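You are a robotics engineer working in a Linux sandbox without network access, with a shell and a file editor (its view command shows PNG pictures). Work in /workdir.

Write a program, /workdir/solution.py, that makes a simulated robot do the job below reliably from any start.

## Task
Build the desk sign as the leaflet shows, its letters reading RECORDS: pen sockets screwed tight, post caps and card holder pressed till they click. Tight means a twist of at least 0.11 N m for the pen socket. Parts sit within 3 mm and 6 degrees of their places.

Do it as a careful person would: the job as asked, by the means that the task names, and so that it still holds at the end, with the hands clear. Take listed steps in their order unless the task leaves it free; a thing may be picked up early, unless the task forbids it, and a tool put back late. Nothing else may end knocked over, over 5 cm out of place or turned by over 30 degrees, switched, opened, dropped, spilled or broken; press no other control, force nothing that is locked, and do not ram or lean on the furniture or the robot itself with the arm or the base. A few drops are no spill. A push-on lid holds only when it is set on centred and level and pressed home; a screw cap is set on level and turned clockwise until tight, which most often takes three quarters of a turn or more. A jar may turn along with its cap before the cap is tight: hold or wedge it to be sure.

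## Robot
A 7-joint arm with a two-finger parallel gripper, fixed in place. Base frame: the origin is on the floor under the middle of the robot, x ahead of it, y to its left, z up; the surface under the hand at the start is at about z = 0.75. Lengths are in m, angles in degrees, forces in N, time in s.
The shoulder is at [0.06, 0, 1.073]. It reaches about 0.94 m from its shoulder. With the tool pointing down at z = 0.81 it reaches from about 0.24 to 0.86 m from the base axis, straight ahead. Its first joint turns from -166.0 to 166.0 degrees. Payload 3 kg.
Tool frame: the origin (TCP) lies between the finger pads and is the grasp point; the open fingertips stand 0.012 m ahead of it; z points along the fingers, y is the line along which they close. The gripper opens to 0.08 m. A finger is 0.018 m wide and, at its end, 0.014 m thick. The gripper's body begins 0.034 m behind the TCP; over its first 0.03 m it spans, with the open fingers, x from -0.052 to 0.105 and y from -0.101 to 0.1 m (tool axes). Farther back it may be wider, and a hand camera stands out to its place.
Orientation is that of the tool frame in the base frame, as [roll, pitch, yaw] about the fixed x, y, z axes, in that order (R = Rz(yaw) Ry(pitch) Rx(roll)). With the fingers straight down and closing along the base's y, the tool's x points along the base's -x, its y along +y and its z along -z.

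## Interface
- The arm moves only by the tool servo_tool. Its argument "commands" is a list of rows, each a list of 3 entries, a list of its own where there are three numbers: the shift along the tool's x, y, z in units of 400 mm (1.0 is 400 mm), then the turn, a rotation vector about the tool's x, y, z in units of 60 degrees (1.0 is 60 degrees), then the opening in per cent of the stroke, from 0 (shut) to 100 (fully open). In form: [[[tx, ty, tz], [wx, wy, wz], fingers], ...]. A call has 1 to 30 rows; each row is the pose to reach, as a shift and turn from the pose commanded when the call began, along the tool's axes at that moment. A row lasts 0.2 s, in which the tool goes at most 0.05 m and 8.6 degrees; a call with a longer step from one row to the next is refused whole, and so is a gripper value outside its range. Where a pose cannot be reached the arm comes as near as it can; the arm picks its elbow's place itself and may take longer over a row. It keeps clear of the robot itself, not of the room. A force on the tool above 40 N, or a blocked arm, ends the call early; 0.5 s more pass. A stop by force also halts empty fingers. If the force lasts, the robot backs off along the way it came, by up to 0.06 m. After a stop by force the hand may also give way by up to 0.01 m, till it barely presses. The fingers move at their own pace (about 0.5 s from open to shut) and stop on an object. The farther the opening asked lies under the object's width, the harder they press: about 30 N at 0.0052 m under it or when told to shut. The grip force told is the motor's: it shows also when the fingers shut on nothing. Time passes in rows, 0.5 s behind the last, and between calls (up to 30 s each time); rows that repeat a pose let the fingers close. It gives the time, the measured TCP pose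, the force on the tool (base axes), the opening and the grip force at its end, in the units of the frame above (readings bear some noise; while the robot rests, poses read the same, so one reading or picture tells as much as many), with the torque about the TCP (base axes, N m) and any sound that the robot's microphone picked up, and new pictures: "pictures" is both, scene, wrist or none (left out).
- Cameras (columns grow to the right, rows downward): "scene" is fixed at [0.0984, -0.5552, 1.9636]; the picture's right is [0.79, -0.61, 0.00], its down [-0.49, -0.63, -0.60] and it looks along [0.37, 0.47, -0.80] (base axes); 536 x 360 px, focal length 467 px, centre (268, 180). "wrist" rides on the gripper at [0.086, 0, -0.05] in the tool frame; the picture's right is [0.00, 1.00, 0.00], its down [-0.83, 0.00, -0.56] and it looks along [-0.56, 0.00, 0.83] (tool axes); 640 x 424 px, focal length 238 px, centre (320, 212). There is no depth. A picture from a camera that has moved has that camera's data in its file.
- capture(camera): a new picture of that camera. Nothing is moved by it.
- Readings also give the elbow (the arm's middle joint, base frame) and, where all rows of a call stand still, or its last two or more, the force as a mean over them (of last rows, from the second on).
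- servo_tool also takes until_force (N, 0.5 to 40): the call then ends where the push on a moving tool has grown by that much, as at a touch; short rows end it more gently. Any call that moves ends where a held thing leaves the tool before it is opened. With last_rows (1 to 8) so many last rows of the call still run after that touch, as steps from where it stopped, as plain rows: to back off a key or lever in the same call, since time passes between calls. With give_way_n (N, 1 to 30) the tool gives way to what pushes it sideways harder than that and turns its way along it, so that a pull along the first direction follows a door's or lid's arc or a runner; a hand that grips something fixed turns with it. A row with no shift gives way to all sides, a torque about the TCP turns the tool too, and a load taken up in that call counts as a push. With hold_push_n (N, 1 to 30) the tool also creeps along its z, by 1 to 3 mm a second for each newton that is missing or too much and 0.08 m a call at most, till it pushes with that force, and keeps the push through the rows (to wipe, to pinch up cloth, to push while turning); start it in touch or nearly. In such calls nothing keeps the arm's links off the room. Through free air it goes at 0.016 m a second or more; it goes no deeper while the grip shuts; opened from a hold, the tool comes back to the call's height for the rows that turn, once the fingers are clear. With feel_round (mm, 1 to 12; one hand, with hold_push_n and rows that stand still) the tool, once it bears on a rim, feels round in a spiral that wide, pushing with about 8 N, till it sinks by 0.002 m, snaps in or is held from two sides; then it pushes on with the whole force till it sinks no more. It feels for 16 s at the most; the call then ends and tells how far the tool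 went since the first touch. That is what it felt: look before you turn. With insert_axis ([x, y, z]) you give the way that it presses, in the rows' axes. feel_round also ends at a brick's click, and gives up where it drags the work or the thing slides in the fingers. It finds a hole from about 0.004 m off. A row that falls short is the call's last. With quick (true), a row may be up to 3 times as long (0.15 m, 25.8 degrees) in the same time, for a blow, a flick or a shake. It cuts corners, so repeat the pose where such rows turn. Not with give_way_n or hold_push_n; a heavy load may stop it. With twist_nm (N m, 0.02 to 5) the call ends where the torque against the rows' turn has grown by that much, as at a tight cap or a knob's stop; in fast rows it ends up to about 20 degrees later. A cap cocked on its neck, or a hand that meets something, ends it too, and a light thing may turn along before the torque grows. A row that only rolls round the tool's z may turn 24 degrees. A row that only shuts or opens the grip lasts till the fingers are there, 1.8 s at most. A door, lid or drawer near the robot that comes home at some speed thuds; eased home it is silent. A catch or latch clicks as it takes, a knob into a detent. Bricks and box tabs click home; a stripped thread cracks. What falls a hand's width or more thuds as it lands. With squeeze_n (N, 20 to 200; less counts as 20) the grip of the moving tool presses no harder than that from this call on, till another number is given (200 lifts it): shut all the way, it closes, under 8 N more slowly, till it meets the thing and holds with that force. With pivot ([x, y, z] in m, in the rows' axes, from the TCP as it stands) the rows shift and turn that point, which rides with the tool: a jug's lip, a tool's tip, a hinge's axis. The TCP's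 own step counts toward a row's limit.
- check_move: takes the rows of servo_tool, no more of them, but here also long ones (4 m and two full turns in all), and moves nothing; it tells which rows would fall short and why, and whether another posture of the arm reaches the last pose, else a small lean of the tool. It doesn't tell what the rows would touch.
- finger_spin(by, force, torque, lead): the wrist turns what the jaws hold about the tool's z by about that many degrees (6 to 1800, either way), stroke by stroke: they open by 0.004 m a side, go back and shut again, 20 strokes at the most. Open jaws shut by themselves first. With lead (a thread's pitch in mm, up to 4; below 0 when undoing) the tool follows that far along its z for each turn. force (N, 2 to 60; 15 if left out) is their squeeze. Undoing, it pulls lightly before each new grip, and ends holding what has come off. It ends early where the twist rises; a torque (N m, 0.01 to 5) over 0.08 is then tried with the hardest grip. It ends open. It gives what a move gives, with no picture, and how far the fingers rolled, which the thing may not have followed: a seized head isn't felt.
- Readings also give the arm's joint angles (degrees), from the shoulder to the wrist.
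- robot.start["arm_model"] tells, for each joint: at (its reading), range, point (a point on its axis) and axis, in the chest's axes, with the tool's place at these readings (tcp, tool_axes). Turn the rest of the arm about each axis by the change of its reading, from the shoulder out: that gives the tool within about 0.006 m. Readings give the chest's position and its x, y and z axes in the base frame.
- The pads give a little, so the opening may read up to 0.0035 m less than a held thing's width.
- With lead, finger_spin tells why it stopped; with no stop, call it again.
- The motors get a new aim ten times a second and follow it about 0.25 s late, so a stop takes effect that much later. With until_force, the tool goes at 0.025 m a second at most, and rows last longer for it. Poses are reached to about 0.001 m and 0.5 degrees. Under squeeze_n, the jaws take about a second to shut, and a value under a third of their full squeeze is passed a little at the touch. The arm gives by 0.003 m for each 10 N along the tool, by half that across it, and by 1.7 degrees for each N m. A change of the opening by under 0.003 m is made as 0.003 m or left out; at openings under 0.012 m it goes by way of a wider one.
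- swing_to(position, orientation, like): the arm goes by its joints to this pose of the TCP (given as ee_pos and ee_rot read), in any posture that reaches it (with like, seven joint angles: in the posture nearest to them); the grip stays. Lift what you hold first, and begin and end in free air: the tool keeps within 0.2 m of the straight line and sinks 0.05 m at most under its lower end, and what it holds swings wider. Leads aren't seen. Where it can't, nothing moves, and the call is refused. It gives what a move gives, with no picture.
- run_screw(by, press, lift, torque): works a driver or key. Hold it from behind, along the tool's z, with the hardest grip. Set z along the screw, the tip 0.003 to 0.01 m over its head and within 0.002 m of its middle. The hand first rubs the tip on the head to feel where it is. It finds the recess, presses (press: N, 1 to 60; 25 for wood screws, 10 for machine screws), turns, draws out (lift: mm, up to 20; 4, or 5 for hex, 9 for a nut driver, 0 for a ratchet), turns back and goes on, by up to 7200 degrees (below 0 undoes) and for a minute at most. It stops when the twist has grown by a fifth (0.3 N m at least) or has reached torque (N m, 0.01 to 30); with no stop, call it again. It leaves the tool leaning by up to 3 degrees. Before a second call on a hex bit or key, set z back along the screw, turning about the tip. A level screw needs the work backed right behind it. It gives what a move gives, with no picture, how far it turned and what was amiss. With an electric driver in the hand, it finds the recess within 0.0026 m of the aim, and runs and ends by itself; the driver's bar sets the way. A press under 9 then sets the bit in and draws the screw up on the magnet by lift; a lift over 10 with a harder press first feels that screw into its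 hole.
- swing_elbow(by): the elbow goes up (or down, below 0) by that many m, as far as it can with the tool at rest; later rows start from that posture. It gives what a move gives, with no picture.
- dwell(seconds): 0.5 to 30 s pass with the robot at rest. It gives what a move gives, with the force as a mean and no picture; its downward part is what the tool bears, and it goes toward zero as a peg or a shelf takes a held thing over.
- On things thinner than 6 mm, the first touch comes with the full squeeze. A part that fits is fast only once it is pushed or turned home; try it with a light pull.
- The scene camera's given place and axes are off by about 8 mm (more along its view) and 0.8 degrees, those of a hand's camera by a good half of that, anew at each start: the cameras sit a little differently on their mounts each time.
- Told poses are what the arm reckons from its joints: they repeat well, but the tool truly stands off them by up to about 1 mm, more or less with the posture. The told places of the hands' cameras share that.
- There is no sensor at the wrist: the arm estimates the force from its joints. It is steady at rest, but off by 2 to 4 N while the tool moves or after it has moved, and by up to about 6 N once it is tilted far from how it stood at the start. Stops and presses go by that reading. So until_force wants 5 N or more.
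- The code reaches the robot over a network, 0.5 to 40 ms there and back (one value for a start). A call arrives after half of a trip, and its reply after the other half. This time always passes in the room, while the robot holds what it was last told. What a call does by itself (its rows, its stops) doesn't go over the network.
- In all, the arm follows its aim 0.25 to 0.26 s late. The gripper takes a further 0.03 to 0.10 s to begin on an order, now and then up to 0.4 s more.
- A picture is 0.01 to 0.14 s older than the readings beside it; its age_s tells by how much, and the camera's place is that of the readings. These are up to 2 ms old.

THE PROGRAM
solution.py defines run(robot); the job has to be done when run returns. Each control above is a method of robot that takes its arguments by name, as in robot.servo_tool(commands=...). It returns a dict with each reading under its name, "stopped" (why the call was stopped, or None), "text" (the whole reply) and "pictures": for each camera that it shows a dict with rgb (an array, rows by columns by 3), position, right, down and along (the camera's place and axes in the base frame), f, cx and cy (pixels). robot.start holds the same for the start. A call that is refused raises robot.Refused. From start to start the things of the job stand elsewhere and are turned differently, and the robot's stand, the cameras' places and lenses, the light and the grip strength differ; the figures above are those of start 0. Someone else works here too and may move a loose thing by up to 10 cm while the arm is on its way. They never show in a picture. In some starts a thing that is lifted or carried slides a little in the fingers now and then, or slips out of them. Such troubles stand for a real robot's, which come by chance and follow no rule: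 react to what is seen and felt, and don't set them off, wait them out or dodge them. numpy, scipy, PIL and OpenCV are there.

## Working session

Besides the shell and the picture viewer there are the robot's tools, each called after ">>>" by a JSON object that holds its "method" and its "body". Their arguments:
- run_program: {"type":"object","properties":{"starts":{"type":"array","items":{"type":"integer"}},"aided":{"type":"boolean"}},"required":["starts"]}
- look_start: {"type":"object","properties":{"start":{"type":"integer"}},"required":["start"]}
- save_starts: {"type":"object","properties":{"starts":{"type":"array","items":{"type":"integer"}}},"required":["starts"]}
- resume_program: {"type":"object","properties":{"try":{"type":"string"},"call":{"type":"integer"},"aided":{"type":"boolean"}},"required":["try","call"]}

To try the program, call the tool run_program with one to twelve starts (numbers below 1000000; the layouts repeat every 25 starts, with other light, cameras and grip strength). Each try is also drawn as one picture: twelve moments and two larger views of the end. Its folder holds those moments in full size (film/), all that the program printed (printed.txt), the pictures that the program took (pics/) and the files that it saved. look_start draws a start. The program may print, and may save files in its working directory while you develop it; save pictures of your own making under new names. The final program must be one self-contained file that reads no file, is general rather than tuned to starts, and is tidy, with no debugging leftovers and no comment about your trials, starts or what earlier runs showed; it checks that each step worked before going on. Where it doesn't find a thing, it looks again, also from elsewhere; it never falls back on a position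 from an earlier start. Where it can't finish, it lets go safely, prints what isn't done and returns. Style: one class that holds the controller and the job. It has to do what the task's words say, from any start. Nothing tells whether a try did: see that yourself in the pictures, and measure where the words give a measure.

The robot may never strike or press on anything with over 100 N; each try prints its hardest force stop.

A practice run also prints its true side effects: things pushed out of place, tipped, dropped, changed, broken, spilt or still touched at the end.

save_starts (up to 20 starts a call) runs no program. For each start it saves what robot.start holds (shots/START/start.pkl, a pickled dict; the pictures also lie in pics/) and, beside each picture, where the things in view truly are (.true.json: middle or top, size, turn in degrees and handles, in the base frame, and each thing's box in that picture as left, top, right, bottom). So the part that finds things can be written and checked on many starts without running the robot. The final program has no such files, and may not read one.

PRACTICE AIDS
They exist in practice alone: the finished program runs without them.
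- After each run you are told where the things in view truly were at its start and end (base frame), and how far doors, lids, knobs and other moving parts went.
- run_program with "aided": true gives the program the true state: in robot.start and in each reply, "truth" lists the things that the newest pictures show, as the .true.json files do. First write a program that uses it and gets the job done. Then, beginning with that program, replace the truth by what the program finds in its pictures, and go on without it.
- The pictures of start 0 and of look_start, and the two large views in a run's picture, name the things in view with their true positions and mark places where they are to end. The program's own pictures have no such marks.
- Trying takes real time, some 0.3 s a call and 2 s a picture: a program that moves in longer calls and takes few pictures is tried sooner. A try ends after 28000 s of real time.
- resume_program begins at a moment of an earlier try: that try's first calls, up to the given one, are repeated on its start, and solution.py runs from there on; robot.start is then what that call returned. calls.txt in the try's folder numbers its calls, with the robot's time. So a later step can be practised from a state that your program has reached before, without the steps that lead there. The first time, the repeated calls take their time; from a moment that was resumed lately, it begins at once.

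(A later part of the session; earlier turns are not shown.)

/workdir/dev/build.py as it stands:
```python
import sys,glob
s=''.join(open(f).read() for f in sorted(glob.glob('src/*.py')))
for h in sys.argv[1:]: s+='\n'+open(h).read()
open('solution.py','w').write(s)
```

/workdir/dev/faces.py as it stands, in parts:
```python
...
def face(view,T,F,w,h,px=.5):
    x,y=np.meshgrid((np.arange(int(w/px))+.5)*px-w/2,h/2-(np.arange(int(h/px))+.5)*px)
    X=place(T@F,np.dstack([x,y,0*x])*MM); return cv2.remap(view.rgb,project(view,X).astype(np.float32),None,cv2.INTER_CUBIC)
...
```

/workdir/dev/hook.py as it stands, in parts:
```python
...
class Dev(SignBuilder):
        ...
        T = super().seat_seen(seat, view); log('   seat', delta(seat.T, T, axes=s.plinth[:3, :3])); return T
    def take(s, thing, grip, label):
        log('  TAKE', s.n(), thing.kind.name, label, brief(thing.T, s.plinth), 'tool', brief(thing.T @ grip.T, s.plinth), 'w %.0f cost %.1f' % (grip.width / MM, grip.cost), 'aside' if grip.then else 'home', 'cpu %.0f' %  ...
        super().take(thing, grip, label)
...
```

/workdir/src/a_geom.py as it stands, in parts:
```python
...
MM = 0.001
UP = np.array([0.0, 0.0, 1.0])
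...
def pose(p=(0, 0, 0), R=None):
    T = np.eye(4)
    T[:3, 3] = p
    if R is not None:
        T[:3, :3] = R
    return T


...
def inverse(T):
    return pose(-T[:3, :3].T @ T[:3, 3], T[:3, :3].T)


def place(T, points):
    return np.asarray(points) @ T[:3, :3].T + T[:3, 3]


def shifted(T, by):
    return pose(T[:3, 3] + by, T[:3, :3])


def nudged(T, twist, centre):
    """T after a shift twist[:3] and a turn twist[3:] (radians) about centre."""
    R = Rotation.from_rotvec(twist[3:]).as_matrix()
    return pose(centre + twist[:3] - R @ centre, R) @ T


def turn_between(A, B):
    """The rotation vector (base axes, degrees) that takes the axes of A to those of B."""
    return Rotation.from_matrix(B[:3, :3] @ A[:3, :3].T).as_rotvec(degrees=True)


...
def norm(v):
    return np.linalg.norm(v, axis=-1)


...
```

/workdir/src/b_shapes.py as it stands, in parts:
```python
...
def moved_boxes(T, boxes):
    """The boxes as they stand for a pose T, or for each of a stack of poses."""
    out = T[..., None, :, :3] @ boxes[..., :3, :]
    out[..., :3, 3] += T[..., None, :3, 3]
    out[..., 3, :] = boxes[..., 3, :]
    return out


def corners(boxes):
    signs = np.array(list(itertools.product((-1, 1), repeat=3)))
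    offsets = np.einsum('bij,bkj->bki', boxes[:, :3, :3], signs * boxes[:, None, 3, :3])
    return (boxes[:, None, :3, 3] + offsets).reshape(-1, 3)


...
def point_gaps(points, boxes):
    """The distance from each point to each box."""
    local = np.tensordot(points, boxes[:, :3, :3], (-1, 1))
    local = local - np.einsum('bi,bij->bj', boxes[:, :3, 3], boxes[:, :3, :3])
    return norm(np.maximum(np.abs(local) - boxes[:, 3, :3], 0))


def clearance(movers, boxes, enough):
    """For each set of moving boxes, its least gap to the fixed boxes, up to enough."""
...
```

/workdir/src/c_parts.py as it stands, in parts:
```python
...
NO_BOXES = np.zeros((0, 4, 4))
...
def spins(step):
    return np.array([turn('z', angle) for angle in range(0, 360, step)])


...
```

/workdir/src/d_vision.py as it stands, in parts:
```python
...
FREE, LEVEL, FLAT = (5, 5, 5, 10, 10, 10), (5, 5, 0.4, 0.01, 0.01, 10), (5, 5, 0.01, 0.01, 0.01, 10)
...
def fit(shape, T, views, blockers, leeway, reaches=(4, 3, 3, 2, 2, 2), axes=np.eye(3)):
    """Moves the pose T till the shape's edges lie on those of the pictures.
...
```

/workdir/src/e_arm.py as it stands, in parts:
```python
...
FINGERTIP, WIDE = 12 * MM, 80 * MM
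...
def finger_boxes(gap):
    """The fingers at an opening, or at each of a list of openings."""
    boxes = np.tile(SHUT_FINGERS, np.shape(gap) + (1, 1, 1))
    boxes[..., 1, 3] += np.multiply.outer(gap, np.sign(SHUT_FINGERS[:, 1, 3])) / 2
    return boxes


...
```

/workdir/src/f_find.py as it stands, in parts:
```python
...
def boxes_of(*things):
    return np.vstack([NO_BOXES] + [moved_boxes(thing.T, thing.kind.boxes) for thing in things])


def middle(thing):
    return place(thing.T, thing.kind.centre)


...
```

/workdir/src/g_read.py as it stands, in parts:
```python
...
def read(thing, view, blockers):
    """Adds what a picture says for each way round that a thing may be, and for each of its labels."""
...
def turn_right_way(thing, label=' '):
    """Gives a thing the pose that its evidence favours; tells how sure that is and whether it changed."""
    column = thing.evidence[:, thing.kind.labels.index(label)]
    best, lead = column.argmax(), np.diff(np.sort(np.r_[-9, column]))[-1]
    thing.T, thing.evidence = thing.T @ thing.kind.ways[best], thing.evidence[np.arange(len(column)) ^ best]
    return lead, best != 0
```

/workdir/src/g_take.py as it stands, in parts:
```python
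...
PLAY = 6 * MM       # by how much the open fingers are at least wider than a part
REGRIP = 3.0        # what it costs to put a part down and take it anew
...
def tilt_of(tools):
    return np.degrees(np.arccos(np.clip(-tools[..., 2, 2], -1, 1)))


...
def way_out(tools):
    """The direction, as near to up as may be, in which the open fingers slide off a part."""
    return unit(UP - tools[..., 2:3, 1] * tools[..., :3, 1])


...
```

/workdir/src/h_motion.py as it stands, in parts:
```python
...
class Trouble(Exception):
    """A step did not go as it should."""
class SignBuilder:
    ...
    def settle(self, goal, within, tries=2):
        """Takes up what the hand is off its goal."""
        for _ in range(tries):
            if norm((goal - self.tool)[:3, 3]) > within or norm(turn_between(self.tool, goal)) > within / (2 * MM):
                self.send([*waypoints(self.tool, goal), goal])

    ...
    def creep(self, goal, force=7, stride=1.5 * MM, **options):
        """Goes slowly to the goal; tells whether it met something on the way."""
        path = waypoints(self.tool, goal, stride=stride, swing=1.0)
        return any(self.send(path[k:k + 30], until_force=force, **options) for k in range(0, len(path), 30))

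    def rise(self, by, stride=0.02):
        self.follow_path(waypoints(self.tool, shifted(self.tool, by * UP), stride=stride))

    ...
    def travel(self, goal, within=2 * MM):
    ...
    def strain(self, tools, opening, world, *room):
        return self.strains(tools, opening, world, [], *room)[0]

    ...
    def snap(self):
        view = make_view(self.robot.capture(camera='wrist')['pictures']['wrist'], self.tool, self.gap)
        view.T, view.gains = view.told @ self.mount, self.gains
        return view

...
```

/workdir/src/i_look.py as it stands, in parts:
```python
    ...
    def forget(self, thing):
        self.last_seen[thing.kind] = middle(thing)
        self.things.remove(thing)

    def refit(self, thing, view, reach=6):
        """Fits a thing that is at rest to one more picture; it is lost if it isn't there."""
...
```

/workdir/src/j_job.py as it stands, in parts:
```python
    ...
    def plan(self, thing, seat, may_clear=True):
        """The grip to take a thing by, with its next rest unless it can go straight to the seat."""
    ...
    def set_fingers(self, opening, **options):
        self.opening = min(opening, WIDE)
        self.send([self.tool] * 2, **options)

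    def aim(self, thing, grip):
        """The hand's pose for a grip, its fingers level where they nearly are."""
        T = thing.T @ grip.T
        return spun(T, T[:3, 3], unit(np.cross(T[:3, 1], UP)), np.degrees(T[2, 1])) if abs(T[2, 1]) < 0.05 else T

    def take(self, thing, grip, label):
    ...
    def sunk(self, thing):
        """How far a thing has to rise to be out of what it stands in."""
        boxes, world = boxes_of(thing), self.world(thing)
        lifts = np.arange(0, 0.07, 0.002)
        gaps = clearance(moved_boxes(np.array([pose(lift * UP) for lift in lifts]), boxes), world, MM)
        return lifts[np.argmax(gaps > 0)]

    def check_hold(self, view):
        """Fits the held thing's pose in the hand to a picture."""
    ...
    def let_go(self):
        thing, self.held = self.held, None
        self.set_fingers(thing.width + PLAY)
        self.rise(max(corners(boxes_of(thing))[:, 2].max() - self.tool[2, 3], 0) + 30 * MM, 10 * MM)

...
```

```bash
cd /workdir; cat src/i_look.py src/j_job.py
```

```text
    def find_plinth(self):
        """Finds the plinth, and with it the camera's true place on the hand."""
        picture = self.robot.start['pictures']['scene']
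        for eye in ((0, -100, 270), (0, -160, 330), (0, -60, 240)):
            self.plinth = site = plinth_site(picture)
            self.fixtures = [make_thing(LEAFLET, site @ at(-10, 120))]
            front = heading(site[:3, 1])
            views = [self.look_near(site, (0, 0, 20), eye, yaw=front, tilt=0)]
            turns = [site @ turn('z', angle) for angle in range(-10, 11)]
            T = best_start(PLINTH, turns, views, NO_BOXES, grid(70, 2), 200)[0]
            self.plinth, match = fit(PLINTH, T, views, NO_BOXES, FREE[:3] + LEVEL[3:])
            if match > 0.5:
                break
            picture = self.robot.capture(camera='scene')['pictures']['scene']
        else:
            raise Trouble('the plinth is not to be seen')
        self.fixtures = [make_thing(LEAFLET, self.plinth @ at(-10, 140))]
        for eye, yaw, tilt in (((0, -150, 170), 0, 15), ((-90, -50, 200), -70, 0), ((0, -30, 230), 0, -30),
                               ((90, -50, 200), 70, 0), ((20, 20, 220), 150, -15)):
            views.append(self.look_near(self.plinth, (0, -25, 20), eye, yaw=front + yaw, tilt=tilt))
        self.plinth, self.mount = fit_mount(PLINTH, self.plinth, views, self.mount, (12, 10, 8, 6, 4, 3, 2, 2, 2))
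        self.fixtures.append(make_thing(PLINTH, self.plinth))

    def tour(self, stops, height):
        """Pictures of the desk from the stops that the hand can get to."""
        views = []
        for point, eye in stops:
            try:
                views.append(self.look_near(self.plinth, (*point, 0), (*eye, height)))
            except Trouble:
                continue
        return views

    def survey(self):
        """Finds the trays, the leaflet and the parts."""
        views, found = self.tour(TOUR, 270), []
        for kind, T in ((LETTER_TRAY, at(-325, 15)), (FITTINGS_TRAY, at(325, 15)), (LEAFLET, at(-10, 152))):
            turns = [self.plinth @ T @ turn('z', angle) for angle in np.arange(-15, 15.1, 1.5)]
            T = best_start(kind, turns, views, NO_BOXES, grid(36, 3), 60)[0]
            found.append(make_thing(kind, *fit(kind, T, views, NO_BOXES, LEVEL, (5, 4, 3, 2, 2))))
        self.fixtures = found + [make_thing(PLINTH, self.plinth)]
        wood = np.vstack([place(tray.T, grid(100, 20, (TRAY_TOP,))) for tray in found[:2]])
        colours = [sample(view.rgb, project(view, wood)[None])[0][in_sight(view, wood, NO_BOXES)] for view in views]
        self.gains[:] = WOOD / np.median(np.vstack(colours), 0)
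        blockers = self.blockers()
        berths = [(kind, found[tray].T @ T) for tray, kind, T in BERTHS]
        self.adopt([refined(kind, T, best_views(views, kind, T, blockers, 5), blockers) for kind, T in berths], 0.3, views)
        self.search(views, PARTS)
        self.haze = 70

    def missing(self, kind):
        return kind.count - sum(thing.kind is kind for thing in self.things)

    def adopt(self, guesses, least, views):
        """Takes the best of the guesses for true, as far as such parts are missing."""
        for thing in sorted(guesses, key=lambda guess: -guess.score):
            if thing.score > least and self.missing(thing.kind) and not any(overlap(thing, o) for o in self.things):
                blockers = self.blockers()
                self.things.append(thing)
                for view in views:
                    read(thing, view, blockers)

    def level(self, points, grow=0.0):
        """The height of the desk, tray or plinth at the points."""
        z = np.full(points.shape[:-1], self.plinth[2, 3])
        for top in self.fixtures:
            if top.kind is not LEAFLET:
                half = top.kind.boxes[0, 3, :3]
                over = (np.abs(place(inverse(top.T), points)[..., :2]) < half[:2] + grow).all(-1)
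                z = np.where(over, np.maximum(z, top.T[2, 3] + 2 * half[2]), z)
        return z

    def at_rest(self, thing):
        """Whether a thing could lie so: not sunk into what bears it, and not in the air."""
        return (middle(thing)[2] > self.level(middle(thing)) + 1 * MM
                and clearance(boxes_of(thing)[None], self.world(), 5 * MM)[0] < 5 * MM)

    def search(self, views, kinds):
        """Finds the loose parts of these kinds that are missing and that the views show."""
        x, y = np.meshgrid(np.arange(-600, 560, 4), np.arange(-400, 360, 4))
        points = place(self.plinth, np.dstack([x, y, 0 * x]) * MM)
        points[..., 2] = self.level(points) + 7 * MM
        blockers, guesses = self.blockers(), []
        for kind in filter(self.missing, kinds):
            for spot in colour_spots(kind, points, views, blockers)[0][:self.missing(kind) + 4]:
                levels = sorted({float(self.level(spot, grow)) for grow in (-0.015, 0, 0.015)})
                guesses += filter(self.at_rest, guess_at(kind, spot, levels, views, blockers))
        self.adopt(guesses, 0.45, views)
        for kind in filter(self.missing, kinds):
            free = [g for g in guesses if g.kind is kind and not any(overlap(g, o) for o in self.things)]
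            for guess in sorted(free, key=lambda g: -g.score)[:2]:
                self.adopt(filter(self.at_rest, guess_leaning(kind, middle(guess), views, self.blockers())), 0.45, views)

    def look_round(self, point, radius, height, count):
        """Pictures of a point from several sides."""
        x, y, _ = place(inverse(self.plinth), point) / MM
        turns = np.radians(-90 + 360 * np.arange(count) / count)
        return self.tour([((x, y), (x + radius * np.cos(a), y + radius * np.sin(a))) for a in turns], height)

    def seek(self, kind):
        """Looks for missing parts: where one was last, then all over the desk."""
        if self.missing(kind) and kind in self.last_seen:
            self.search(self.look_round(self.last_seen[kind], 80, 220, 3), [kind])
        if self.missing(kind):
            self.search(self.tour(TOUR[::-1], 230), PARTS)

    def forget(self, thing):
        self.last_seen[thing.kind] = middle(thing)
        self.things.remove(thing)

    def refit(self, thing, view, reach=6):
        """Fits a thing that is at rest to one more picture; it is lost if it isn't there."""
        kind, blockers = thing.kind, self.blockers(thing)
        turns = [spun(thing.T, middle(thing), UP, angle) for angle in np.linspace(-reach, reach, 5) * 0.04 / norm(kind.size)]
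        starts = thing.T, best_start(kind, turns, [view], blockers, grid(reach, reach / 8), 120)[0]
        fits = [fit(kind, T, [view], blockers, FLAT, (3, 3, 2, 2))[0] for T in starts]
        scores = [likeness(kind, T, [view], blockers) for T in fits]
        thing.score = max(scores)
        if thing.score < 0.2:
            self.forget(thing)
            raise Trouble(f'the {kind.name} is not where it was')
        thing.T = fits[scores[1] > 1.1 * scores[0]]
        read(thing, view, blockers)

    def inspect(self, thing, sure):
        """Looks at a thing's telling faces, one after the other, till sure() holds."""
        normals = [thing.T[:3, 2], -thing.T[:3, 2]] + [thing.T[:3, 1], -thing.T[:3, 1]] * bool(thing.kind.prints)
        sights = [unit(normal + 0.9 * UP) for normal in normals if normal[2] > -0.5]
        for sight in sorted(sights, key=lambda sight: norm(middle(thing) + 0.15 * sight - self.tool[:3, 3])):
            if sure():
                break
            try:
                view = self.look_at(middle(thing), middle(thing) + 0.15 * sight)
            except Trouble:
                continue
            self.refit(thing, view)

    # ------------------------------------------------------------ planning

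    def cheapest(self, thing, tools, openings, costs, may_clear):
        """The best of some poses for taking a thing: its number, its cost and the things in its way."""
        near = [other for other in self.things if may_clear and other is not thing and not other.home
                and norm(middle(other) - middle(thing)) < 0.3]
        world, bother = self.world(thing, *near), np.array([np.inf] + [other.kind.bother for other in near])[:, None]
        best, order = Record(cost=np.inf), np.argsort(costs)
        for some in np.split(order, range(1000, len(order), 1000)):
            if costs[some[0]] >= best.cost:
                break
            strains = self.strains(tools[some], openings[some], world, [boxes_of(other) for other in near])
            total = costs[some] + np.minimum(strains, bother).sum(0)
            k = total.argmin()
            if total[k] < best.cost:
                best = Record(cost=total[k], number=some[k], T=inverse(thing.T) @ tools[some[k]], opening=openings[some[k]],
                              in_the_way=list(itertools.compress(near, strains[1:, k] > bother[1:, 0])))
        return best

    def plan(self, thing, seat, may_clear=True):
        """The grip to take a thing by, with its next rest unless it can go straight to the seat."""
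        kind, options = thing.kind, grips(thing.kind)
        seating = 6 * slant_cost(options.T, seat.most_tilt if seat else 95)
        if seat:
            some, openings = np.isfinite(seating), np.broadcast_to(options.width + PLAY, seating.shape)
            seating[some] += self.strain(seat.T @ options.T[some], openings[some], self.world(thing))
        to_go, then = ways_home(kind, seating.min(0), bool(seat))
        thing.T = squared_up(thing)
        tools = thing.T @ options.T
        costs = slant_cost(tools, 65, 0.4) + to_go
        best = self.cheapest(thing, tools.reshape(-1, 4, 4), np.tile(options.width + PLAY, len(tools)), costs.ravel(), may_clear)
        if np.isfinite(best.cost):
            best.then, best.rough = then[best.number % len(then)], False
        if best.cost > costs.min() + REGRIP + 1 and self.sunk(thing) < 5 * MM:
            tools, openings, more = rough_grips(thing)
            rough = self.cheapest(thing, tools, openings, costs.min() + REGRIP + more, may_clear)
            if rough.cost < best.cost:
                side = max((side.T for side in steady_sides(kind)), key=lambda T: T[2, :3] @ thing.T[2, :3])
                best, rough.then, rough.rough = rough, Record(side=side, grip=None), True
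        return best

    # ------------------------------------------------------------ taking and putting down

    def set_fingers(self, opening, **options):
        self.opening = min(opening, WIDE)
        self.send([self.tool] * 2, **options)

    def aim(self, thing, grip):
        """The hand's pose for a grip, its fingers level where they nearly are."""
        T = thing.T @ grip.T
        return spun(T, T[:3, 3], unit(np.cross(T[:3, 1], UP)), np.degrees(T[2, 1])) if abs(T[2, 1]) < 0.05 else T

    def take(self, thing, grip, label):
        kind, world = thing.kind, self.world(thing)
        tool = self.aim(thing, grip)
        spare = clearance(moved_boxes(tool[None], finger_boxes(grip.width + PLAY)), world[1:], 6 * MM)[0]
        self.opening = min(grip.width + PLAY + 2 * max(spare - 2 * MM, 0), WIDE)
        away = unit(UP - tool[2, 1] * tool[:3, 1])
        above = corners(boxes_of(thing))[:, 2].max() - tool[2, 3] + 28 * MM
        self.travel(shifted(tool, above * away))
        self.refit(thing, self.snap())
        if turn_right_way(thing, label)[1]:
            raise Trouble(f'the {kind.name} is the other way round')
        tool = self.aim(thing, grip)
        self.settle(shifted(tool, (above - 10 * MM) * away), 1 * MM, 1)
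        if self.creep(tool, 9, 4 * MM) and norm((tool - self.tool)[:3, 3]) > 3 * MM:
            self.rise(above)
            self.forget(thing)
            raise Trouble(f'the fingers met something at the {kind.name}')
        self.refit(thing, self.snap(), 4)
        self.settle(self.aim(thing, grip), 1.2 * MM, 1)
        self.set_fingers(0, squeeze_n=kind.squeeze)
        if abs(self.gap - grip.width + 1.5 * MM) > 3.5 * MM:
            self.forget(thing)
            raise Trouble(f'the fingers did not close on the {kind.name}')
        thing.in_hand, thing.width = self.between_fingers(inverse(self.tool) @ thing.T, inverse(grip.T), kind), grip.width
        self.held = thing
        self.rise(max(self.sunk(thing), 0) + 12 * MM, 8 * MM)

    @staticmethod
    def between_fingers(seen, meant, kind):
        """A part's pose in the hand once the pads have squared and centred it."""
        centre, closing = place(seen, kind.centre), seen[:3, :3] @ meant[1, :3]
        T = nudged(seen, np.r_[0, 0, 0, np.cross(closing, [0, 1, 0])], centre)
        return shifted(T, [0, place(meant, kind.centre)[1] - centre[1], 0])

    def sunk(self, thing):
        """How far a thing has to rise to be out of what it stands in."""
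        boxes, world = boxes_of(thing), self.world(thing)
        lifts = np.arange(0, 0.07, 0.002)
        gaps = clearance(moved_boxes(np.array([pose(lift * UP) for lift in lifts]), boxes), world, MM)
        return lifts[np.argmax(gaps > 0)]

    def check_hold(self, view):
        """Fits the held thing's pose in the hand to a picture."""
        thing, axes = self.held, self.tool[:3, :3]
        kind, blockers = thing.kind, self.blockers(thing)
        same = fit(kind, thing.T, [view], blockers, (1, 1, 0.01, 1, 3, 1), (3, 2, 2), axes)[0]
        line = np.arange(-10, 10.1, 1.0)
        shifts = np.array([(x, 0, z) for x in line for z in line]) * MM @ axes.T
        turns = [spun(thing.T, self.tool[:3, 3], axes[:, 1], angle) for angle in range(-20, 21, 4)]
        slid = best_start(kind, turns, [view], blockers, shifts, 120)[0]
        slid = fit(kind, slid, [view], blockers, (5, 1, 5, 1, 10, 1), (4, 3, 3, 2, 2), axes)[0]
        scores = [likeness(kind, T, [view], blockers) for T in (same, slid)]
        thing.T, thing.score = slid if scores[1] > 1.15 * scores[0] else same, max(scores)
        thing.in_hand = inverse(self.tool) @ thing.T
        read(thing, view, blockers)

    def let_go(self):
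        thing, self.held = self.held, None
        self.set_fingers(thing.width + PLAY)
        self.rise(max(corners(boxes_of(thing))[:, 2].max() - self.tool[2, 3], 0) + 30 * MM, 10 * MM)

    def put_aside(self, rest):
        """Puts the held thing down on free desk, turned so that the next grip can be had."""
        thing, world = self.held, self.world()
        spots = place(self.plinth, np.array([(x, y, 0) for y in (-190, -240) for x in range(-160, 161, 40)]) * MM)
        room = np.minimum(point_gaps(spots, world[1:]).min(1), 0.1)
        spot = spots[np.argmax(room - 0.05 * norm(spots - self.plinth[:3, 3]))]
        held = rest.side.T @ thing.kind.twins @ inverse(thing.in_hand)
        held = held[np.argmin(tilt_of(held) + 500 * np.abs(held[:, 2, 1]))]
        stands = pose(spot) @ spins(15)
        tools = stands @ held
        cost = (self.strain(tools, thing.width + PLAY, world, 4 * MM, -2 * MM)
                + self.strain(stands @ rest.side.T @ rest.grip, thing.width + PLAY, world)
                + np.array([norm(turn_between(self.tool, T)) for T in tools]) / 180)
        if not np.isfinite(cost.min()):
            raise Trouble(f'the {thing.kind.name} cannot be put down so')
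        goal = tools[cost.argmin()] @ thing.in_hand
        self.travel(shifted(goal, 15 * MM * UP) @ inverse(thing.in_hand))
        self.check_hold(self.snap())
        self.settle(shifted(goal, 4 * MM * UP) @ inverse(thing.in_hand), 0.5 * MM, 1)
        self.creep(shifted(goal, -3 * MM * UP) @ inverse(thing.in_hand), 6, 0.7 * MM)
        level = nudged(goal, np.r_[(middle(thing) - place(goal, thing.kind.centre))[:2], 0, 0, 0, 0], spot)
        self.let_go()
        thing.T = level
        self.refit(thing, self.snap())

    # ------------------------------------------------------------ seating

    def seat_seen(self, seat, view):
        """The seat's pose as a picture from close by shows it."""
        blockers = self.blockers(*seat.hosts)
        if seat.hosts:
            moves = [fit(h.kind, h.T, [view], blockers, FLAT, (3, 2, 2))[0] for h in seat.hosts]
            shift = np.mean([place(T, h.kind.centre) - middle(h) for T, h in zip(moves, seat.hosts)], 0)
            return shifted(seat.T, shift)
        near = norm(place(self.plinth, PLINTH.edges[:, :3]) - seat.T[:3, 3]) < 0.08
        rims = make_shape([PLINTH.edges[near]], [PLINTH.boxes])
        blockers = boxes_of(*self.things)
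        blockers[:, 3, :3] += 2.5 * MM
        T = fit(rims, self.plinth, [view], blockers, (1, 1, 0.01, 0.01, 0.01, 0.01), (5, 4, 3, 2, 2))[0]
        return T @ inverse(self.plinth) @ seat.T

    def bring_over(self, seat):
        """Holds the thing just over its seat; gives the thing's pose when it is in."""
        thing = self.held
        tools = seat.T @ thing.kind.twins @ inverse(thing.in_hand)
        cost = self.strain(tools, thing.width + PLAY, self.world(), 4 * MM, -1 * MM)
        cost += np.array([norm(turn_between(self.tool, T)) for T in tools]) / 180
        if not np.isfinite(cost.min()):
            raise Trouble(f'the {thing.kind.name} cannot be seated as it is held')
        twin = thing.kind.twins[cost.argmin()]
        goal = seat.T @ twin
        over = (seat.depth + 14 * MM) * UP
        self.travel(shifted(goal, over) @ inverse(thing.in_hand))
        for _ in range(3):
            view = self.snap()
            self.check_hold(view)
            goal = self.seat_seen(seat, view) @ twin
            if norm((shifted(goal, over) - thing.T)[:3, 3]) < 3 * MM and norm(turn_between(thing.T, goal)) < 3:
                break
            self.settle(shifted(goal, over) @ inverse(thing.in_hand), 1 * MM)
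        return goal

    def insert(self, seat):
        """Sets the held thing into its seat."""
        thing, goal = self.held, self.bring_over(seat)
        tool = goal @ inverse(thing.in_hand)
        self.settle(shifted(tool, (seat.depth + 4 * MM) * UP), 0.4 * MM, 2)
        self.creep(shifted(tool, -2 * MM * UP))
        if self.tool[2, 3] - tool[2, 3] > seat.depth - 3 * MM:
            self.send([self.tool] * 3, hold_push_n=10, feel_round=4, insert_axis=(-self.tool[2, :3]).tolist())
            self.creep(shifted(self.tool, (tool[2, 3] - self.tool[2, 3] - 2 * MM) * UP))
        return self.tool[2, 3] - tool[2, 3]

    def press(self, seat):
        self.insert(seat)
        self.send([self.tool] * 12, hold_push_n=28)

    def screw(self, seat):
        self.insert(seat)
        for _ in range(3):
            self.note(self.robot.finger_spin(by=720, force=20, torque=0.16, lead=2))
            if 'twist' in self.reply['text']:
                break

    def fit_part(self, kind, seat, label=' '):
        """Brings one part home, whatever it takes."""
        for _ in range(8):
            try:
                thing = self.choose(kind, seat, label)
                grip = self.plan(thing, seat)
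                self.take(thing, grip, label)
                if grip.then:
                    self.put_aside(grip.then)
                    continue
                seat.how(seat)
                self.let_go()
                self.refit(thing, self.snap())
                thing.home = True
                return thing
            except Trouble as trouble:
                print(trouble)
                self.recover()
        raise Trouble(f'the {kind.name} is not in its place')

    def recover(self):
        if self.held:
            thing, self.held = self.held, None
            self.forget(thing)
        self.set_fingers(self.gap + 6 * MM)
        self.rise(0.04)

    def choose(self, kind, seat, label):
        """A loose part of that kind and label, known well enough to be taken."""
        self.seek(kind)
        loose = [thing for thing in self.things if thing.kind is kind and not thing.home]
        if not loose:
            raise Trouble(f'no {kind.name} is to be seen')
        if kind is LETTER:
            return self.choose_letter(loose, label)
        thing = min(loose, key=lambda thing: (thing is not self.last, self.plan(thing, seat).cost))
        if len(kind.ways) > 1 and (kind.tells or kind.prints):
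            self.inspect(thing, lambda: turn_right_way(thing)[0] > 0.3)
            turn_right_way(thing)
        self.last = thing
        return thing

    def choose_letter(self, loose, label):
        wanted = WORD[sum(thing.kind is LETTER and thing.home for thing in self.things):]
        for _ in range(len(loose)):
            worth = np.array([[thing.evidence[:, LETTER.labels.index(c)].max() for c in wanted] for thing in loose])
            rows, columns = linear_sum_assignment(-worth)
            thing = loose[rows[columns.argmin()]]

            def sure():
                best = thing.evidence.max(0)
                return (turn_right_way(thing, label)[0] > 0.6
                        and best[LETTER.labels.index(label)] > max(np.sort(best)[-2] + 0.6, 1.0))
            self.inspect(thing, sure)
            if sure():
                return thing
        raise Trouble(f'no letter reads {label}')

    def seat(self, T, depth, how=None, hosts=(), most_tilt=32):
        return Record(T=T, depth=depth * MM, how=how or self.insert, hosts=hosts, most_tilt=most_tilt)

    def run(self):
        self.last_seen, self.last = {}, None
        self.find_plinth()
        self.survey()
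        P, seat = self.plinth, self.seat
        sockets = [self.fit_part(SOCKET, seat(P @ at(*stud, PLINTH_TOP), 11, self.screw, most_tilt=1)) for stud in STUDS]
        posts = [self.fit_part(POST, seat(P @ at(*hole, 8, yaw), 14)) for hole, yaw in zip(POST_HOLES, (0, 180))]
        self.fit_part(PLATE, seat(P @ at(0, 58, PLINTH_TOP), 74, hosts=posts))
        for post in posts:
            self.fit_part(CAP, seat(pose(middle(post) + 36 * MM * UP, P[:3, :3]), 8, self.press, [post]))
        holder = self.fit_part(HOLDER, seat(P @ at(*HOLDER_SEAT, 16), 6, self.press))
        self.fit_part(INKPOT, seat(P @ at(*INKPOT_SEAT, 16), 6))
        self.fit_part(POT, seat(P @ at(*POT_SEAT, 16), 6))
        self.fit_part(PACK, seat(P @ at(*HOLDER_SEAT, 28), 22, hosts=[holder]))
        for letter, slot in zip(WORD, SLOTS):
            self.fit_part(LETTER, seat(P @ at(*slot, 14), 8), letter)
        for pen, socket in zip((RED_PEN, BLUE_PEN), sockets):
            self.fit_part(pen, seat(pose(middle(socket) - 8 * MM * UP, P[:3, :3]), 32, hosts=[socket], most_tilt=95))


def run(robot):
    SignBuilder(robot).run()
```

```bash
cd /workdir; ls runs | head -40; ls v | head -100; ls runs/004_start0/pics | head -60; cat dev/t6.py dev/faces.py dev/data.py dev/fake.py dev/mont.py
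```

```text
003_start0
004_start0
005_start0
006_start0
006_start1
006_start10
006_start11
006_start2
006_start3
006_start4
006_start5
006_start6
006_start7
006_start8
006_start9
007_start13
007_start14
007_start15
007_start16
007_start17
007_start18
007_start19
007_start20
007_start21
007_start22
007_start23
007_start24
a.png
b.png
c.png
cal12.pkl
cal_006_start0.pkl
cal_006_start1.pkl
cal_006_start10.pkl
cal_006_start11.pkl
cal_006_start2.pkl
cal_006_start3.pkl
cal_006_start4.pkl
cal_006_start5.pkl
cal_006_start6.pkl
cal_006_start7.pkl
cal_006_start8.pkl
cal_006_start9.pkl
cal_007_start13.pkl
cal_007_start14.pkl
cal_007_start15.pkl
cal_007_start17.pkl
cal_007_start18.pkl
cal_007_start19.pkl
cal_007_start20.pkl
cal_007_start21.pkl
cal_007_start23.pkl
cal_007_start24.pkl
glyphmeans.pkl
glyphs.pkl
m.png
o1
o1.txt
o2
o2.txt
t0.png
t11.png
things0.pkl
things1.pkl
things10.pkl
things11.pkl
things13.pkl
things14.pkl
things15.pkl
things17.pkl
things18.pkl
things19.pkl
things2.pkl
things20.pkl
things21.pkl
things23.pkl
things24.pkl
things3.pkl
things4.pkl
things5.pkl
things6.pkl
things7.pkl
things8.pkl
things9.pkl
000_scene.json
000_scene.png
000_wrist.json
000_wrist.png
006_wrist.json
006_wrist.png
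010_wrist.json
010_wrist.png
015_wrist.json
015_wrist.png
019_wrist.json
019_wrist.png
024_wrist.json
024_wrist.png
029_wrist.json
029_wrist.png
033_wrist.json
033_wrist.png
038_wrist.json
038_wrist.png
043_wrist.json
043_wrist.png
048_wrist.json
048_wrist.png
052_wrist.json
052_wrist.png
057_wrist.json
057_wrist.png
061_wrist.json
061_wrist.png
066_wrist.json
066_wrist.png
071_wrist.json
071_wrist.png
076_wrist.json
076_wrist.png
080_wrist.json
080_wrist.png
085_wrist.json
085_wrist.png
090_wrist.json
090_wrist.png
095_wrist.json
095_wrist.png
100_wrist.json
100_wrist.png
105_wrist.json
105_wrist.png
110_wrist.json
110_wrist.png
115_wrist.json
115_wrist.png
119_wrist.json
119_wrist.png
124_wrist.json
124_wrist.png
129_wrist.json
129_wrist.png
133_wrist.json
133_wrist.png
import sys,time,pickle
exec(open('solution.py').read())
import types; M=types.SimpleNamespace(**globals()); exec(open('dev/fake.py').read())
KIND={k.name:k for k in PARTS}
import warnings; warnings.simplefilter('ignore')
for s in map(int,sys.argv[1:]):
    B=SignBuilder(make(M,s)); c=pickle.load(open(f'v/things{s}.pkl','rb')); P=B.plinth=c['P']
    B.fixtures=[make_thing(k,T) for k,T in zip((PLINTH,LETTER_TRAY,FITTINGS_TRAY,LEAFLET),c['fx'])]; B.things=[make_thing(KIND[n],T,sc) for n,T,sc in c['things']]
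    seat=B.seat; L=[(SOCKET,seat(P@at(*u,22),11,most_tilt=1)) for u in STUDS]+[(POST,seat(P@at(*h,8,y),14)) for h,y in zip(POST_HOLES,(0,180))]+[(PLATE,seat(P@at(0,58,22),74))]+[(CAP,seat(P@at(*h,88),8)) for h in POST_HOLES]+[(HOLDER,seat(P@at(*HOLDER_SEAT,16),6)),(INKPOT,seat(P@at(*INKPOT_SEAT,16),6)),(POT,seat(P@at(*POT_SEAT,16),6)),(PACK,seat(P@at(*HOLDER_SEAT,28),6))]+[(LETTER,seat(P@at(*u,14),8)) for u in SLOTS]+[(k,seat(P@at(*u,38),32,most_tilt=95)) for k,u in zip((RED_PEN,BLUE_PEN),STUDS)]
    for k,se in L:
        t0=time.time(); opts=[(B.plan(t,se),t) for t in B.things if t.kind is k and not t.home and (k is not LETTER or t is [o for o in B.things if o.kind is k and not o.home][0])]
        if not opts: continue
        g,t=min(opts,key=lambda o:o[0].cost); where='%4.0f %4.0f %3.0f'%tuple(place(inverse(P),middle(t))/MM)
        if not np.isfinite(g.cost): print(s,k.name,where,'NO ROOM',brief(t.T,P))
        elif g.rough or g.in_the_way or g.cost>(14 if k is SOCKET else 6):
            print(s,k.name,where,'cost %.1f open %.0f'%(g.cost,g.opening/MM),'rough' if g.rough else 'aside' if g.then else 'home',brief(t.T@g.T,P)[-20:],[o.kind.name for o in g.in_the_way],'%.0fs'%(time.time()-t0),flush=True)
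            for j,o in enumerate(g.in_the_way): o.T=set_down(o.kind,o.T if o.kind.size[2]<.1 else SIDES[1],place(P,[.1*len([x for x in B.things if hasattr(x,'parked')])-.05,-.26,0])); o.parked=1
        t.T=se.T; t.home=True
src=open('dev/t1.py').read().split("if __name__")[0]; exec(src)
KIND={k.name:k for k in PARTS}
def cached(s):
    V,P,TR=load(s); c=pickle.load(open(f'v/things{s}.pkl','rb')); V=[v for v in V if v.tag=='survey']
    for v in V: v.gains=c['gains']
    fx=[make_thing(k,T) for k,T in zip((PLINTH,LETTER_TRAY,FITTINGS_TRAY,LEAFLET),c['fx'])]
    th=[make_thing(KIND[n],T,sc) for n,T,sc in c['things']]
    return V,P,TR,fx,th
def face(view,T,F,w,h,px=.5):
    x,y=np.meshgrid((np.arange(int(w/px))+.5)*px-w/2,h/2-(np.arange(int(h/px))+.5)*px)
    X=place(T@F,np.dstack([x,y,0*x])*MM); return cv2.remap(view.rgb,project(view,X).astype(np.float32),None,cv2.INTER_CUBIC)
def res(view,T,F):
    U=T@F; d=view.T[:3,3]-U[:3,3]; return unit(d)@U[:3,2]*(view.f*MM/norm(d))**2 if in_frame(view,project(view,U[:3,3]),20) and not hidden(view.T[:3,3],U[None,:3,3],view.fingers,.015)[0] else 0
FRONT=at(0,-7.9,22)@turn('x',90); TOP=at(0,0,44)
if __name__=='__main__':
    S_=[]
    import json
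    V,P,TR,fx,th=cached(0)
    rows=[]
    for s in (0,1,2,13,14,15):
        V,P,TR,fx,th=cached(s); row=[]
        for t in th:
            if t.kind is LETTER:
                a=face(max(V,key=lambda v:res(v,t.T,TOP)),t.T,TOP,26,16,.25); b=face(max(V,key=lambda v:res(v,t.T,FRONT)),t.T,FRONT,26,44,.25)
                row.append(np.pad(np.vstack([a,b]),((2,2),(2,2),(0,0))))
        while len(row)<7: row.append(0*row[0])
        rows+=row
    sheet(rows,14)
import sys,pickle,json,glob,time,os
for f in sorted(glob.glob('src/[a-g]_*.py')): exec(compile(open(f).read(),f,'exec'))
from PIL import Image
FILES={int(f.split('start')[1].split('/')[0]):f for f in sorted(glob.glob('runs/00[678]_start*/shots.pkl'))}
STARTS=sorted(FILES)
def truths(S_):
    out={}
    for x in S_:
        for t in x['truth'] or []: out[(t['name'],tuple(t.get('centre',t.get('top'))))]=t
    return [t for t in out.values() if 'size' in t]
def load(s):
    S_=pickle.load(open(FILES[s],'rb')); V=[make_view(x['pic'],x['tool'],0.08) for x in S_]; TR=truths(S_)
    c=f'v/cal_{FILES[s].split("/")[1]}.pkl'
    if not os.path.exists(c):
        P=[t for t in TR if t['name']=='sign plinth'][0]; T0=pose([*P['centre'][:2],.75])@turn('z',P['yaw'])
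        g=grid(14,1); m=pose(V[0].told[:3,:3].T@-g[votes(PLINTH,T0,V[:1],NO_BOXES,g,200).argmax()])
        pickle.dump(fit_mount(PLINTH,T0,[v for v,x in zip(V,S_) if x['tag']!='survey'],m,(10,8,6,5,4,3,2,2,2)),open(c,'wb'))
    P,m=pickle.load(open(c,'rb'))
    for v,x in zip(V,S_): v.T=v.told@m; v.raw=x['pic']['rgb']; v.tag=x['tag']
    return V,P,TR
def crop(v,X,half,size=320,gam=.8,image=None):
    c=project(v,np.array(X)); d=norm(np.array(X)-v.T[:3,3]); h=half*MM*v.f/d; s=size/2/h
    M=np.array([[-s,0,size/2+s*c[0]],[0,-s,size/2+s*c[1]]])
    im=cv2.warpAffine(v.raw if image is None else image,M,(size,size),flags=cv2.INTER_CUBIC).clip(0,255)
    return (255*(im/255)**gam).astype(np.uint8),M
def draw(sh,T,v,size=200,blockers=NO_BOXES,text='',half=None):
    im,M=crop(v,place(T,sh.centre),half or norm(sh.size)/MM*.6,size)
    X,px=edges_in_view(sh,T,v,blockers)[:2]
    for p in px: cv2.circle(im,tuple(np.round(M@[*p,1]).astype(int).tolist()),0 if size<250 else 1,(255,0,255),-1)
    cv2.putText(im,text,(2,12),0,.42,(0,255,255)); return im
def sheet(ims,cols,out='v/a.png'):
    ims=list(ims)
    while len(ims)%cols: ims.append(np.zeros_like(ims[0]))
    Image.fromarray(np.vstack([np.hstack(ims[k:k+cols]) for k in range(0,len(ims),cols)])).save(out)
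"""A kinematic stand-in for the robot, to catch plain errors."""
import pickle, numpy as np
def make(M, start):
    class Fake:
        class Refused(Exception): pass
        def __init__(s):
            s.start=pickle.load(open(f'shots/{start}/start.pkl','rb')); s.arm=M.arm_model(s.start); s.q=np.array(s.start['joint angles']); s.gap=.08; s.n=0
            s.T=M.forward(s.arm,s.q[None])[0][0]
        def reply(s):
            s.n+=1
            return {'ee_pos':s.T[:3,3],'ee_rot':M.Rotation.from_matrix(s.T[:3,:3]).as_euler('xyz',degrees=True),'joint angles':s.q,'finger_gap':s.gap,'stopped':None,'time_s':s.n,'text':''}
        def servo_tool(s,commands,**k):
            P=np.array([s.T@M.pose(np.array(c[0])*.4,M.Rotation.from_rotvec(np.array(c[1])*60,degrees=True).as_matrix()) for c in commands]); assert len(P)<=30
            for a,b in zip([s.T,*P],P): assert M.norm((a-b)[:3,3])<.05 and M.norm(M.turn_between(a,b))<8.6,(a,b)
            s.q=M.follow(s.arm,[s.q],P[:,None])[0][-1,0]; s.T=P[-1]; return s.reply()
        def swing_elbow(s,by): s.q=M.postures(s.arm,[s.T])[0][0]; print('elbow',round(by,3)); return s.reply()
        def capture(s,camera): return {'pictures':{'wrist':s.start['pictures']['wrist']}}
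    return Fake()
import sys
from PIL import Image, ImageDraw
def mont(files, out, cols=2, scale=1.0, crop=None):
    ims=[Image.open(f).convert('RGB') for f in files]
    if crop: ims=[i.crop(crop) for i in ims]
    ims=[i.resize((int(i.width*scale),int(i.height*scale)),Image.LANCZOS) for i in ims]
    w=max(i.width for i in ims);h=max(i.height for i in ims)
    W=Image.new('RGB',(w*cols,h*((len(ims)+cols-1)//cols)))
    for k,i in enumerate(ims):
        ImageDraw.Draw(i).text((3,3),files[k].split('/')[-1],fill=(255,255,0))
        W.paste(i,((k%cols)*w,(k//cols)*h))
    W.save(out)
if __name__=='__main__':
    a=sys.argv[1:]
    crop=None
    if a[0].startswith('crop='): crop=tuple(map(int,a.pop(0)[5:].split(',')))
    mont(a[2:],'v/m.png',int(a[0]),float(a[1]),crop)
```

View /workdir/start0/pics/000_scene.png

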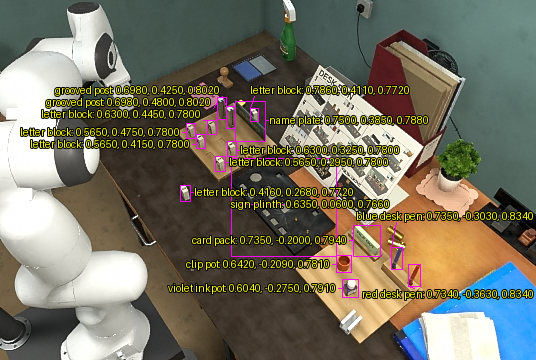

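```bash
cd /workdir; python - <<'E'
import re
p='src/j_job.py'; s=open(p).read()
a=s.index("    def take(self, thing, grip, label):"); b=s.index("    def sunk(self, thing):")
s=s[:a]+'''    def take(self, thing, grip, label=None):
        kind, world = thing.kind, self.world(thing)
        tool = self.aim(thing, grip)
        spare = clearance(moved_boxes(tool[None], finger_boxes(grip.opening)), world[1:], 6 * MM)[0]
        self.opening = min(grip.opening + 2 * max(spare - 2 * MM, 0), WIDE)
        away = way_out(tool)
        above = corners(boxes_of(thing))[:, 2].max() - tool[2, 3] + 28 * MM
        self.travel(shifted(tool, above * away))
        self.refit(thing, self.snap())
        if label and turn_right_way(thing, label)[1]:
            raise Trouble(f'the {kind.name} is the other way round')
        tool = self.aim(thing, grip)
        self.settle(shifted(tool, (above - 10 * MM) * away), 1 * MM, 1)
        if self.creep(tool, 9, 4 * MM) and norm((tool - self.tool)[:3, 3]) > 3 * MM:
            self.rise(above)
            self.forget(thing)
            raise Trouble(f'the fingers met something at the {kind.name}')
        self.refit(thing, self.snap(), 4)
        self.settle(self.aim(thing, grip), 1.2 * MM, 1)
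        self.set_fingers(0, squeeze_n=kind.squeeze)
        thing.width = min(face.width for face in kind.faces) if grip.rough else grip.opening - PLAY
        if not thing.width - 4.5 * MM < self.gap < grip.opening - PLAY + 2 * MM:
            self.forget(thing)
            raise Trouble(f'the fingers did not close on the {kind.name}')
        thing.in_hand, self.held = self.between_fingers(inverse(self.tool) @ thing.T, kind), thing
        self.rise(self.sunk(thing) + 12 * MM, 8 * MM)

    def between_fingers(self, seen, kind):
        """A part's pose in the hand once the pads have squared and centred it."""
        faces = [face for face in kind.faces if abs(face.width - 1.5 * MM - self.gap) < 3.5 * MM]
        if not faces:
            return seen
        frames = seen @ np.vstack([kind.twins @ face.frame for face in faces])
        frame = frames[np.abs(frames[:, 1, 1]).argmax()]
        T = nudged(seen, np.r_[0, 0, 0, np.cross(frame[:3, 1], [0, np.sign(frame[1, 1]), 0])], place(seen, kind.centre))
        return shifted(T, [0, -place(T, kind.centre)[1], 0])

'''+s[b:]
a=s.index("    def let_go(self):"); b=s.index("    # ------------------------------------------------------------ seating")
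s=s[:a]+'''    def let_go(self):
        thing, self.held = self.held, None
        self.set_fingers(self.gap + PLAY + 1.5 * MM)
        self.rise(max(corners(boxes_of(thing))[:, 2].max() - self.tool[2, 3], 0) + 30 * MM, 10 * MM)

    def free_spots(self, far):
        """Points of the bare desk before the plinth, the roomiest first; far ones leave its middle free."""
        x, y = np.meshgrid(np.arange(-360, 361, 40), (-190, -240, -290))
        spots = place(self.plinth, np.c_[x.ravel(), y.ravel(), 0 * x.ravel()] * MM)
        room = np.minimum(point_gaps(spots, self.world()[1:]).min(1), 0.1)
        off = np.hypot(np.abs(x) - 240 * far, y + 190).ravel() * MM
        return spots[np.argsort(0.1 * off - room)]

    def put_aside(self, rest, far=False):
        """Puts the held thing down on free desk, turned so that the next grip can be had."""
        thing, world, opening = self.held, self.world(), self.gap + PLAY
        held = rest.side @ thing.kind.twins @ inverse(thing.in_hand)
        held = held[np.argmin(tilt_of(held) + 500 * np.abs(held[:, 2, 1]))]
        for spot in self.free_spots(far)[:8]:
            stands = pose(spot) @ spins(15)
            tools = stands @ held
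            cost = self.strain(tools, opening, world, 4 * MM, -2 * MM)
            cost += np.array([norm(turn_between(self.tool, T)) for T in tools]) / 180
            if rest.grip is not None:
                cost += self.strain(stands @ rest.side @ rest.grip, opening, world)
            if np.isfinite(cost.min()):
                break
        else:
            raise Trouble(f'the {thing.kind.name} cannot be put down so')
        goal = tools[cost.argmin()] @ thing.in_hand
        self.travel(shifted(goal, 15 * MM * UP) @ inverse(thing.in_hand))
        self.check_hold(self.snap())
        self.settle(shifted(goal, 4 * MM * UP) @ inverse(thing.in_hand), 0.5 * MM, 1)
        self.creep(shifted(goal, -3 * MM * UP) @ inverse(thing.in_hand), 6, 0.7 * MM)
        level = shifted(goal, (middle(thing) - place(goal, thing.kind.centre)) * [1, 1, 0])
        self.let_go()
        thing.T = level
        self.refit(thing, self.snap())

'''+s[b:]
s=s.replace("cost = self.strain(tools, thing.width + PLAY, self.world(), 4 * MM, -1 * MM)","cost = self.strain(tools, self.gap + PLAY, self.world(), 4 * MM, -1 * MM)")
s=s.replace('''                grip = self.plan(thing, seat)
                self.take(thing, grip, label)
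''','''                grip = self.plan(thing, seat)
                if not np.isfinite(grip.cost):
                    raise Trouble(f'there is no room to take the {kind.name}')
                if grip.in_the_way:
                    self.clear_away(grip.in_the_way[0])
                    continue
                self.take(thing, grip, label if len(kind.ways) > 1 and (kind.tells or kind.prints) else None)
''')
s=s.replace('''    def recover(self):''','''    def clear_away(self, thing):
        """Moves a loose thing to where it is in nothing's way."""
        grip = self.plan(thing, None, False)
        if not np.isfinite(grip.cost):
            raise Trouble(f'there is no room to take the {thing.kind.name}')
        self.take(thing, grip)
        self.put_aside(grip.then, True)

    def recover(self):''')
s=s.replace("costs.min() + REGRIP + more, may_clear)","costs.min() + REGRIP + 2.5 + more, may_clear)").replace("if best.cost > costs.min() + REGRIP + 1 and","if best.cost > costs.min() + REGRIP + 3 and")
open(p,'w').write(s)
p='src/i_look.py'; s=open(p).read()
s=s.replace("*fit(kind, T, views, NO_BOXES, LEVEL, (5, 4, 3, 2, 2))","*fit(kind, T, views, NO_BOXES, FLAT, (5, 4, 3, 2, 2))")
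open(p,'w').write(s)
p='dev/hook.py'; s=open(p).read()
s=s.replace("def take(s, thing, grip, label):","def take(s, thing, grip, label=None):").replace("'w %.0f cost %.1f' % (grip.width / MM, grip.cost), 'aside' if grip.then else 'home'","'open %.0f cost %.1f' % (grip.opening / MM, grip.cost), 'rough' if grip.rough else 'aside' if grip.then else 'home'")
open(p,'w').write(s)
E
python dev/build.py dev/hook.py; OMP_NUM_THREADS=1 python dev/t6.py 3 4 6 14
```

```text
3 pen socket  330    8  24 cost 12.5 open 57 rough  | 179.4 -6.8 -95.2) [] 1s
4 pen socket  261   23  24 cost 11.9 open 41 rough  | -174.3 5.4 -46.0) [] 1s
4 pen socket  306  206  11 cost 12.0 open 38 rough 0 | 175.3 -3.1 29.2) [] 0s
4 post cap -373  169  12 cost 10.8 open 34 rough  -177.6 19.8 -116.3) [] 0s
6 inkpot  189  -65  20 cost 11.8 open 29 aside | 169.4 -31.8 172.2) [] 0s
6 clip pot  292   -9  30 cost 16.5 open 42 aside  -180.0 -60.0 136.6) [] 0s
14 pen socket  236   54  23 cost 12.8 open 57 rough 3 | 177.8 -7.6 68.5) [] 1s
```

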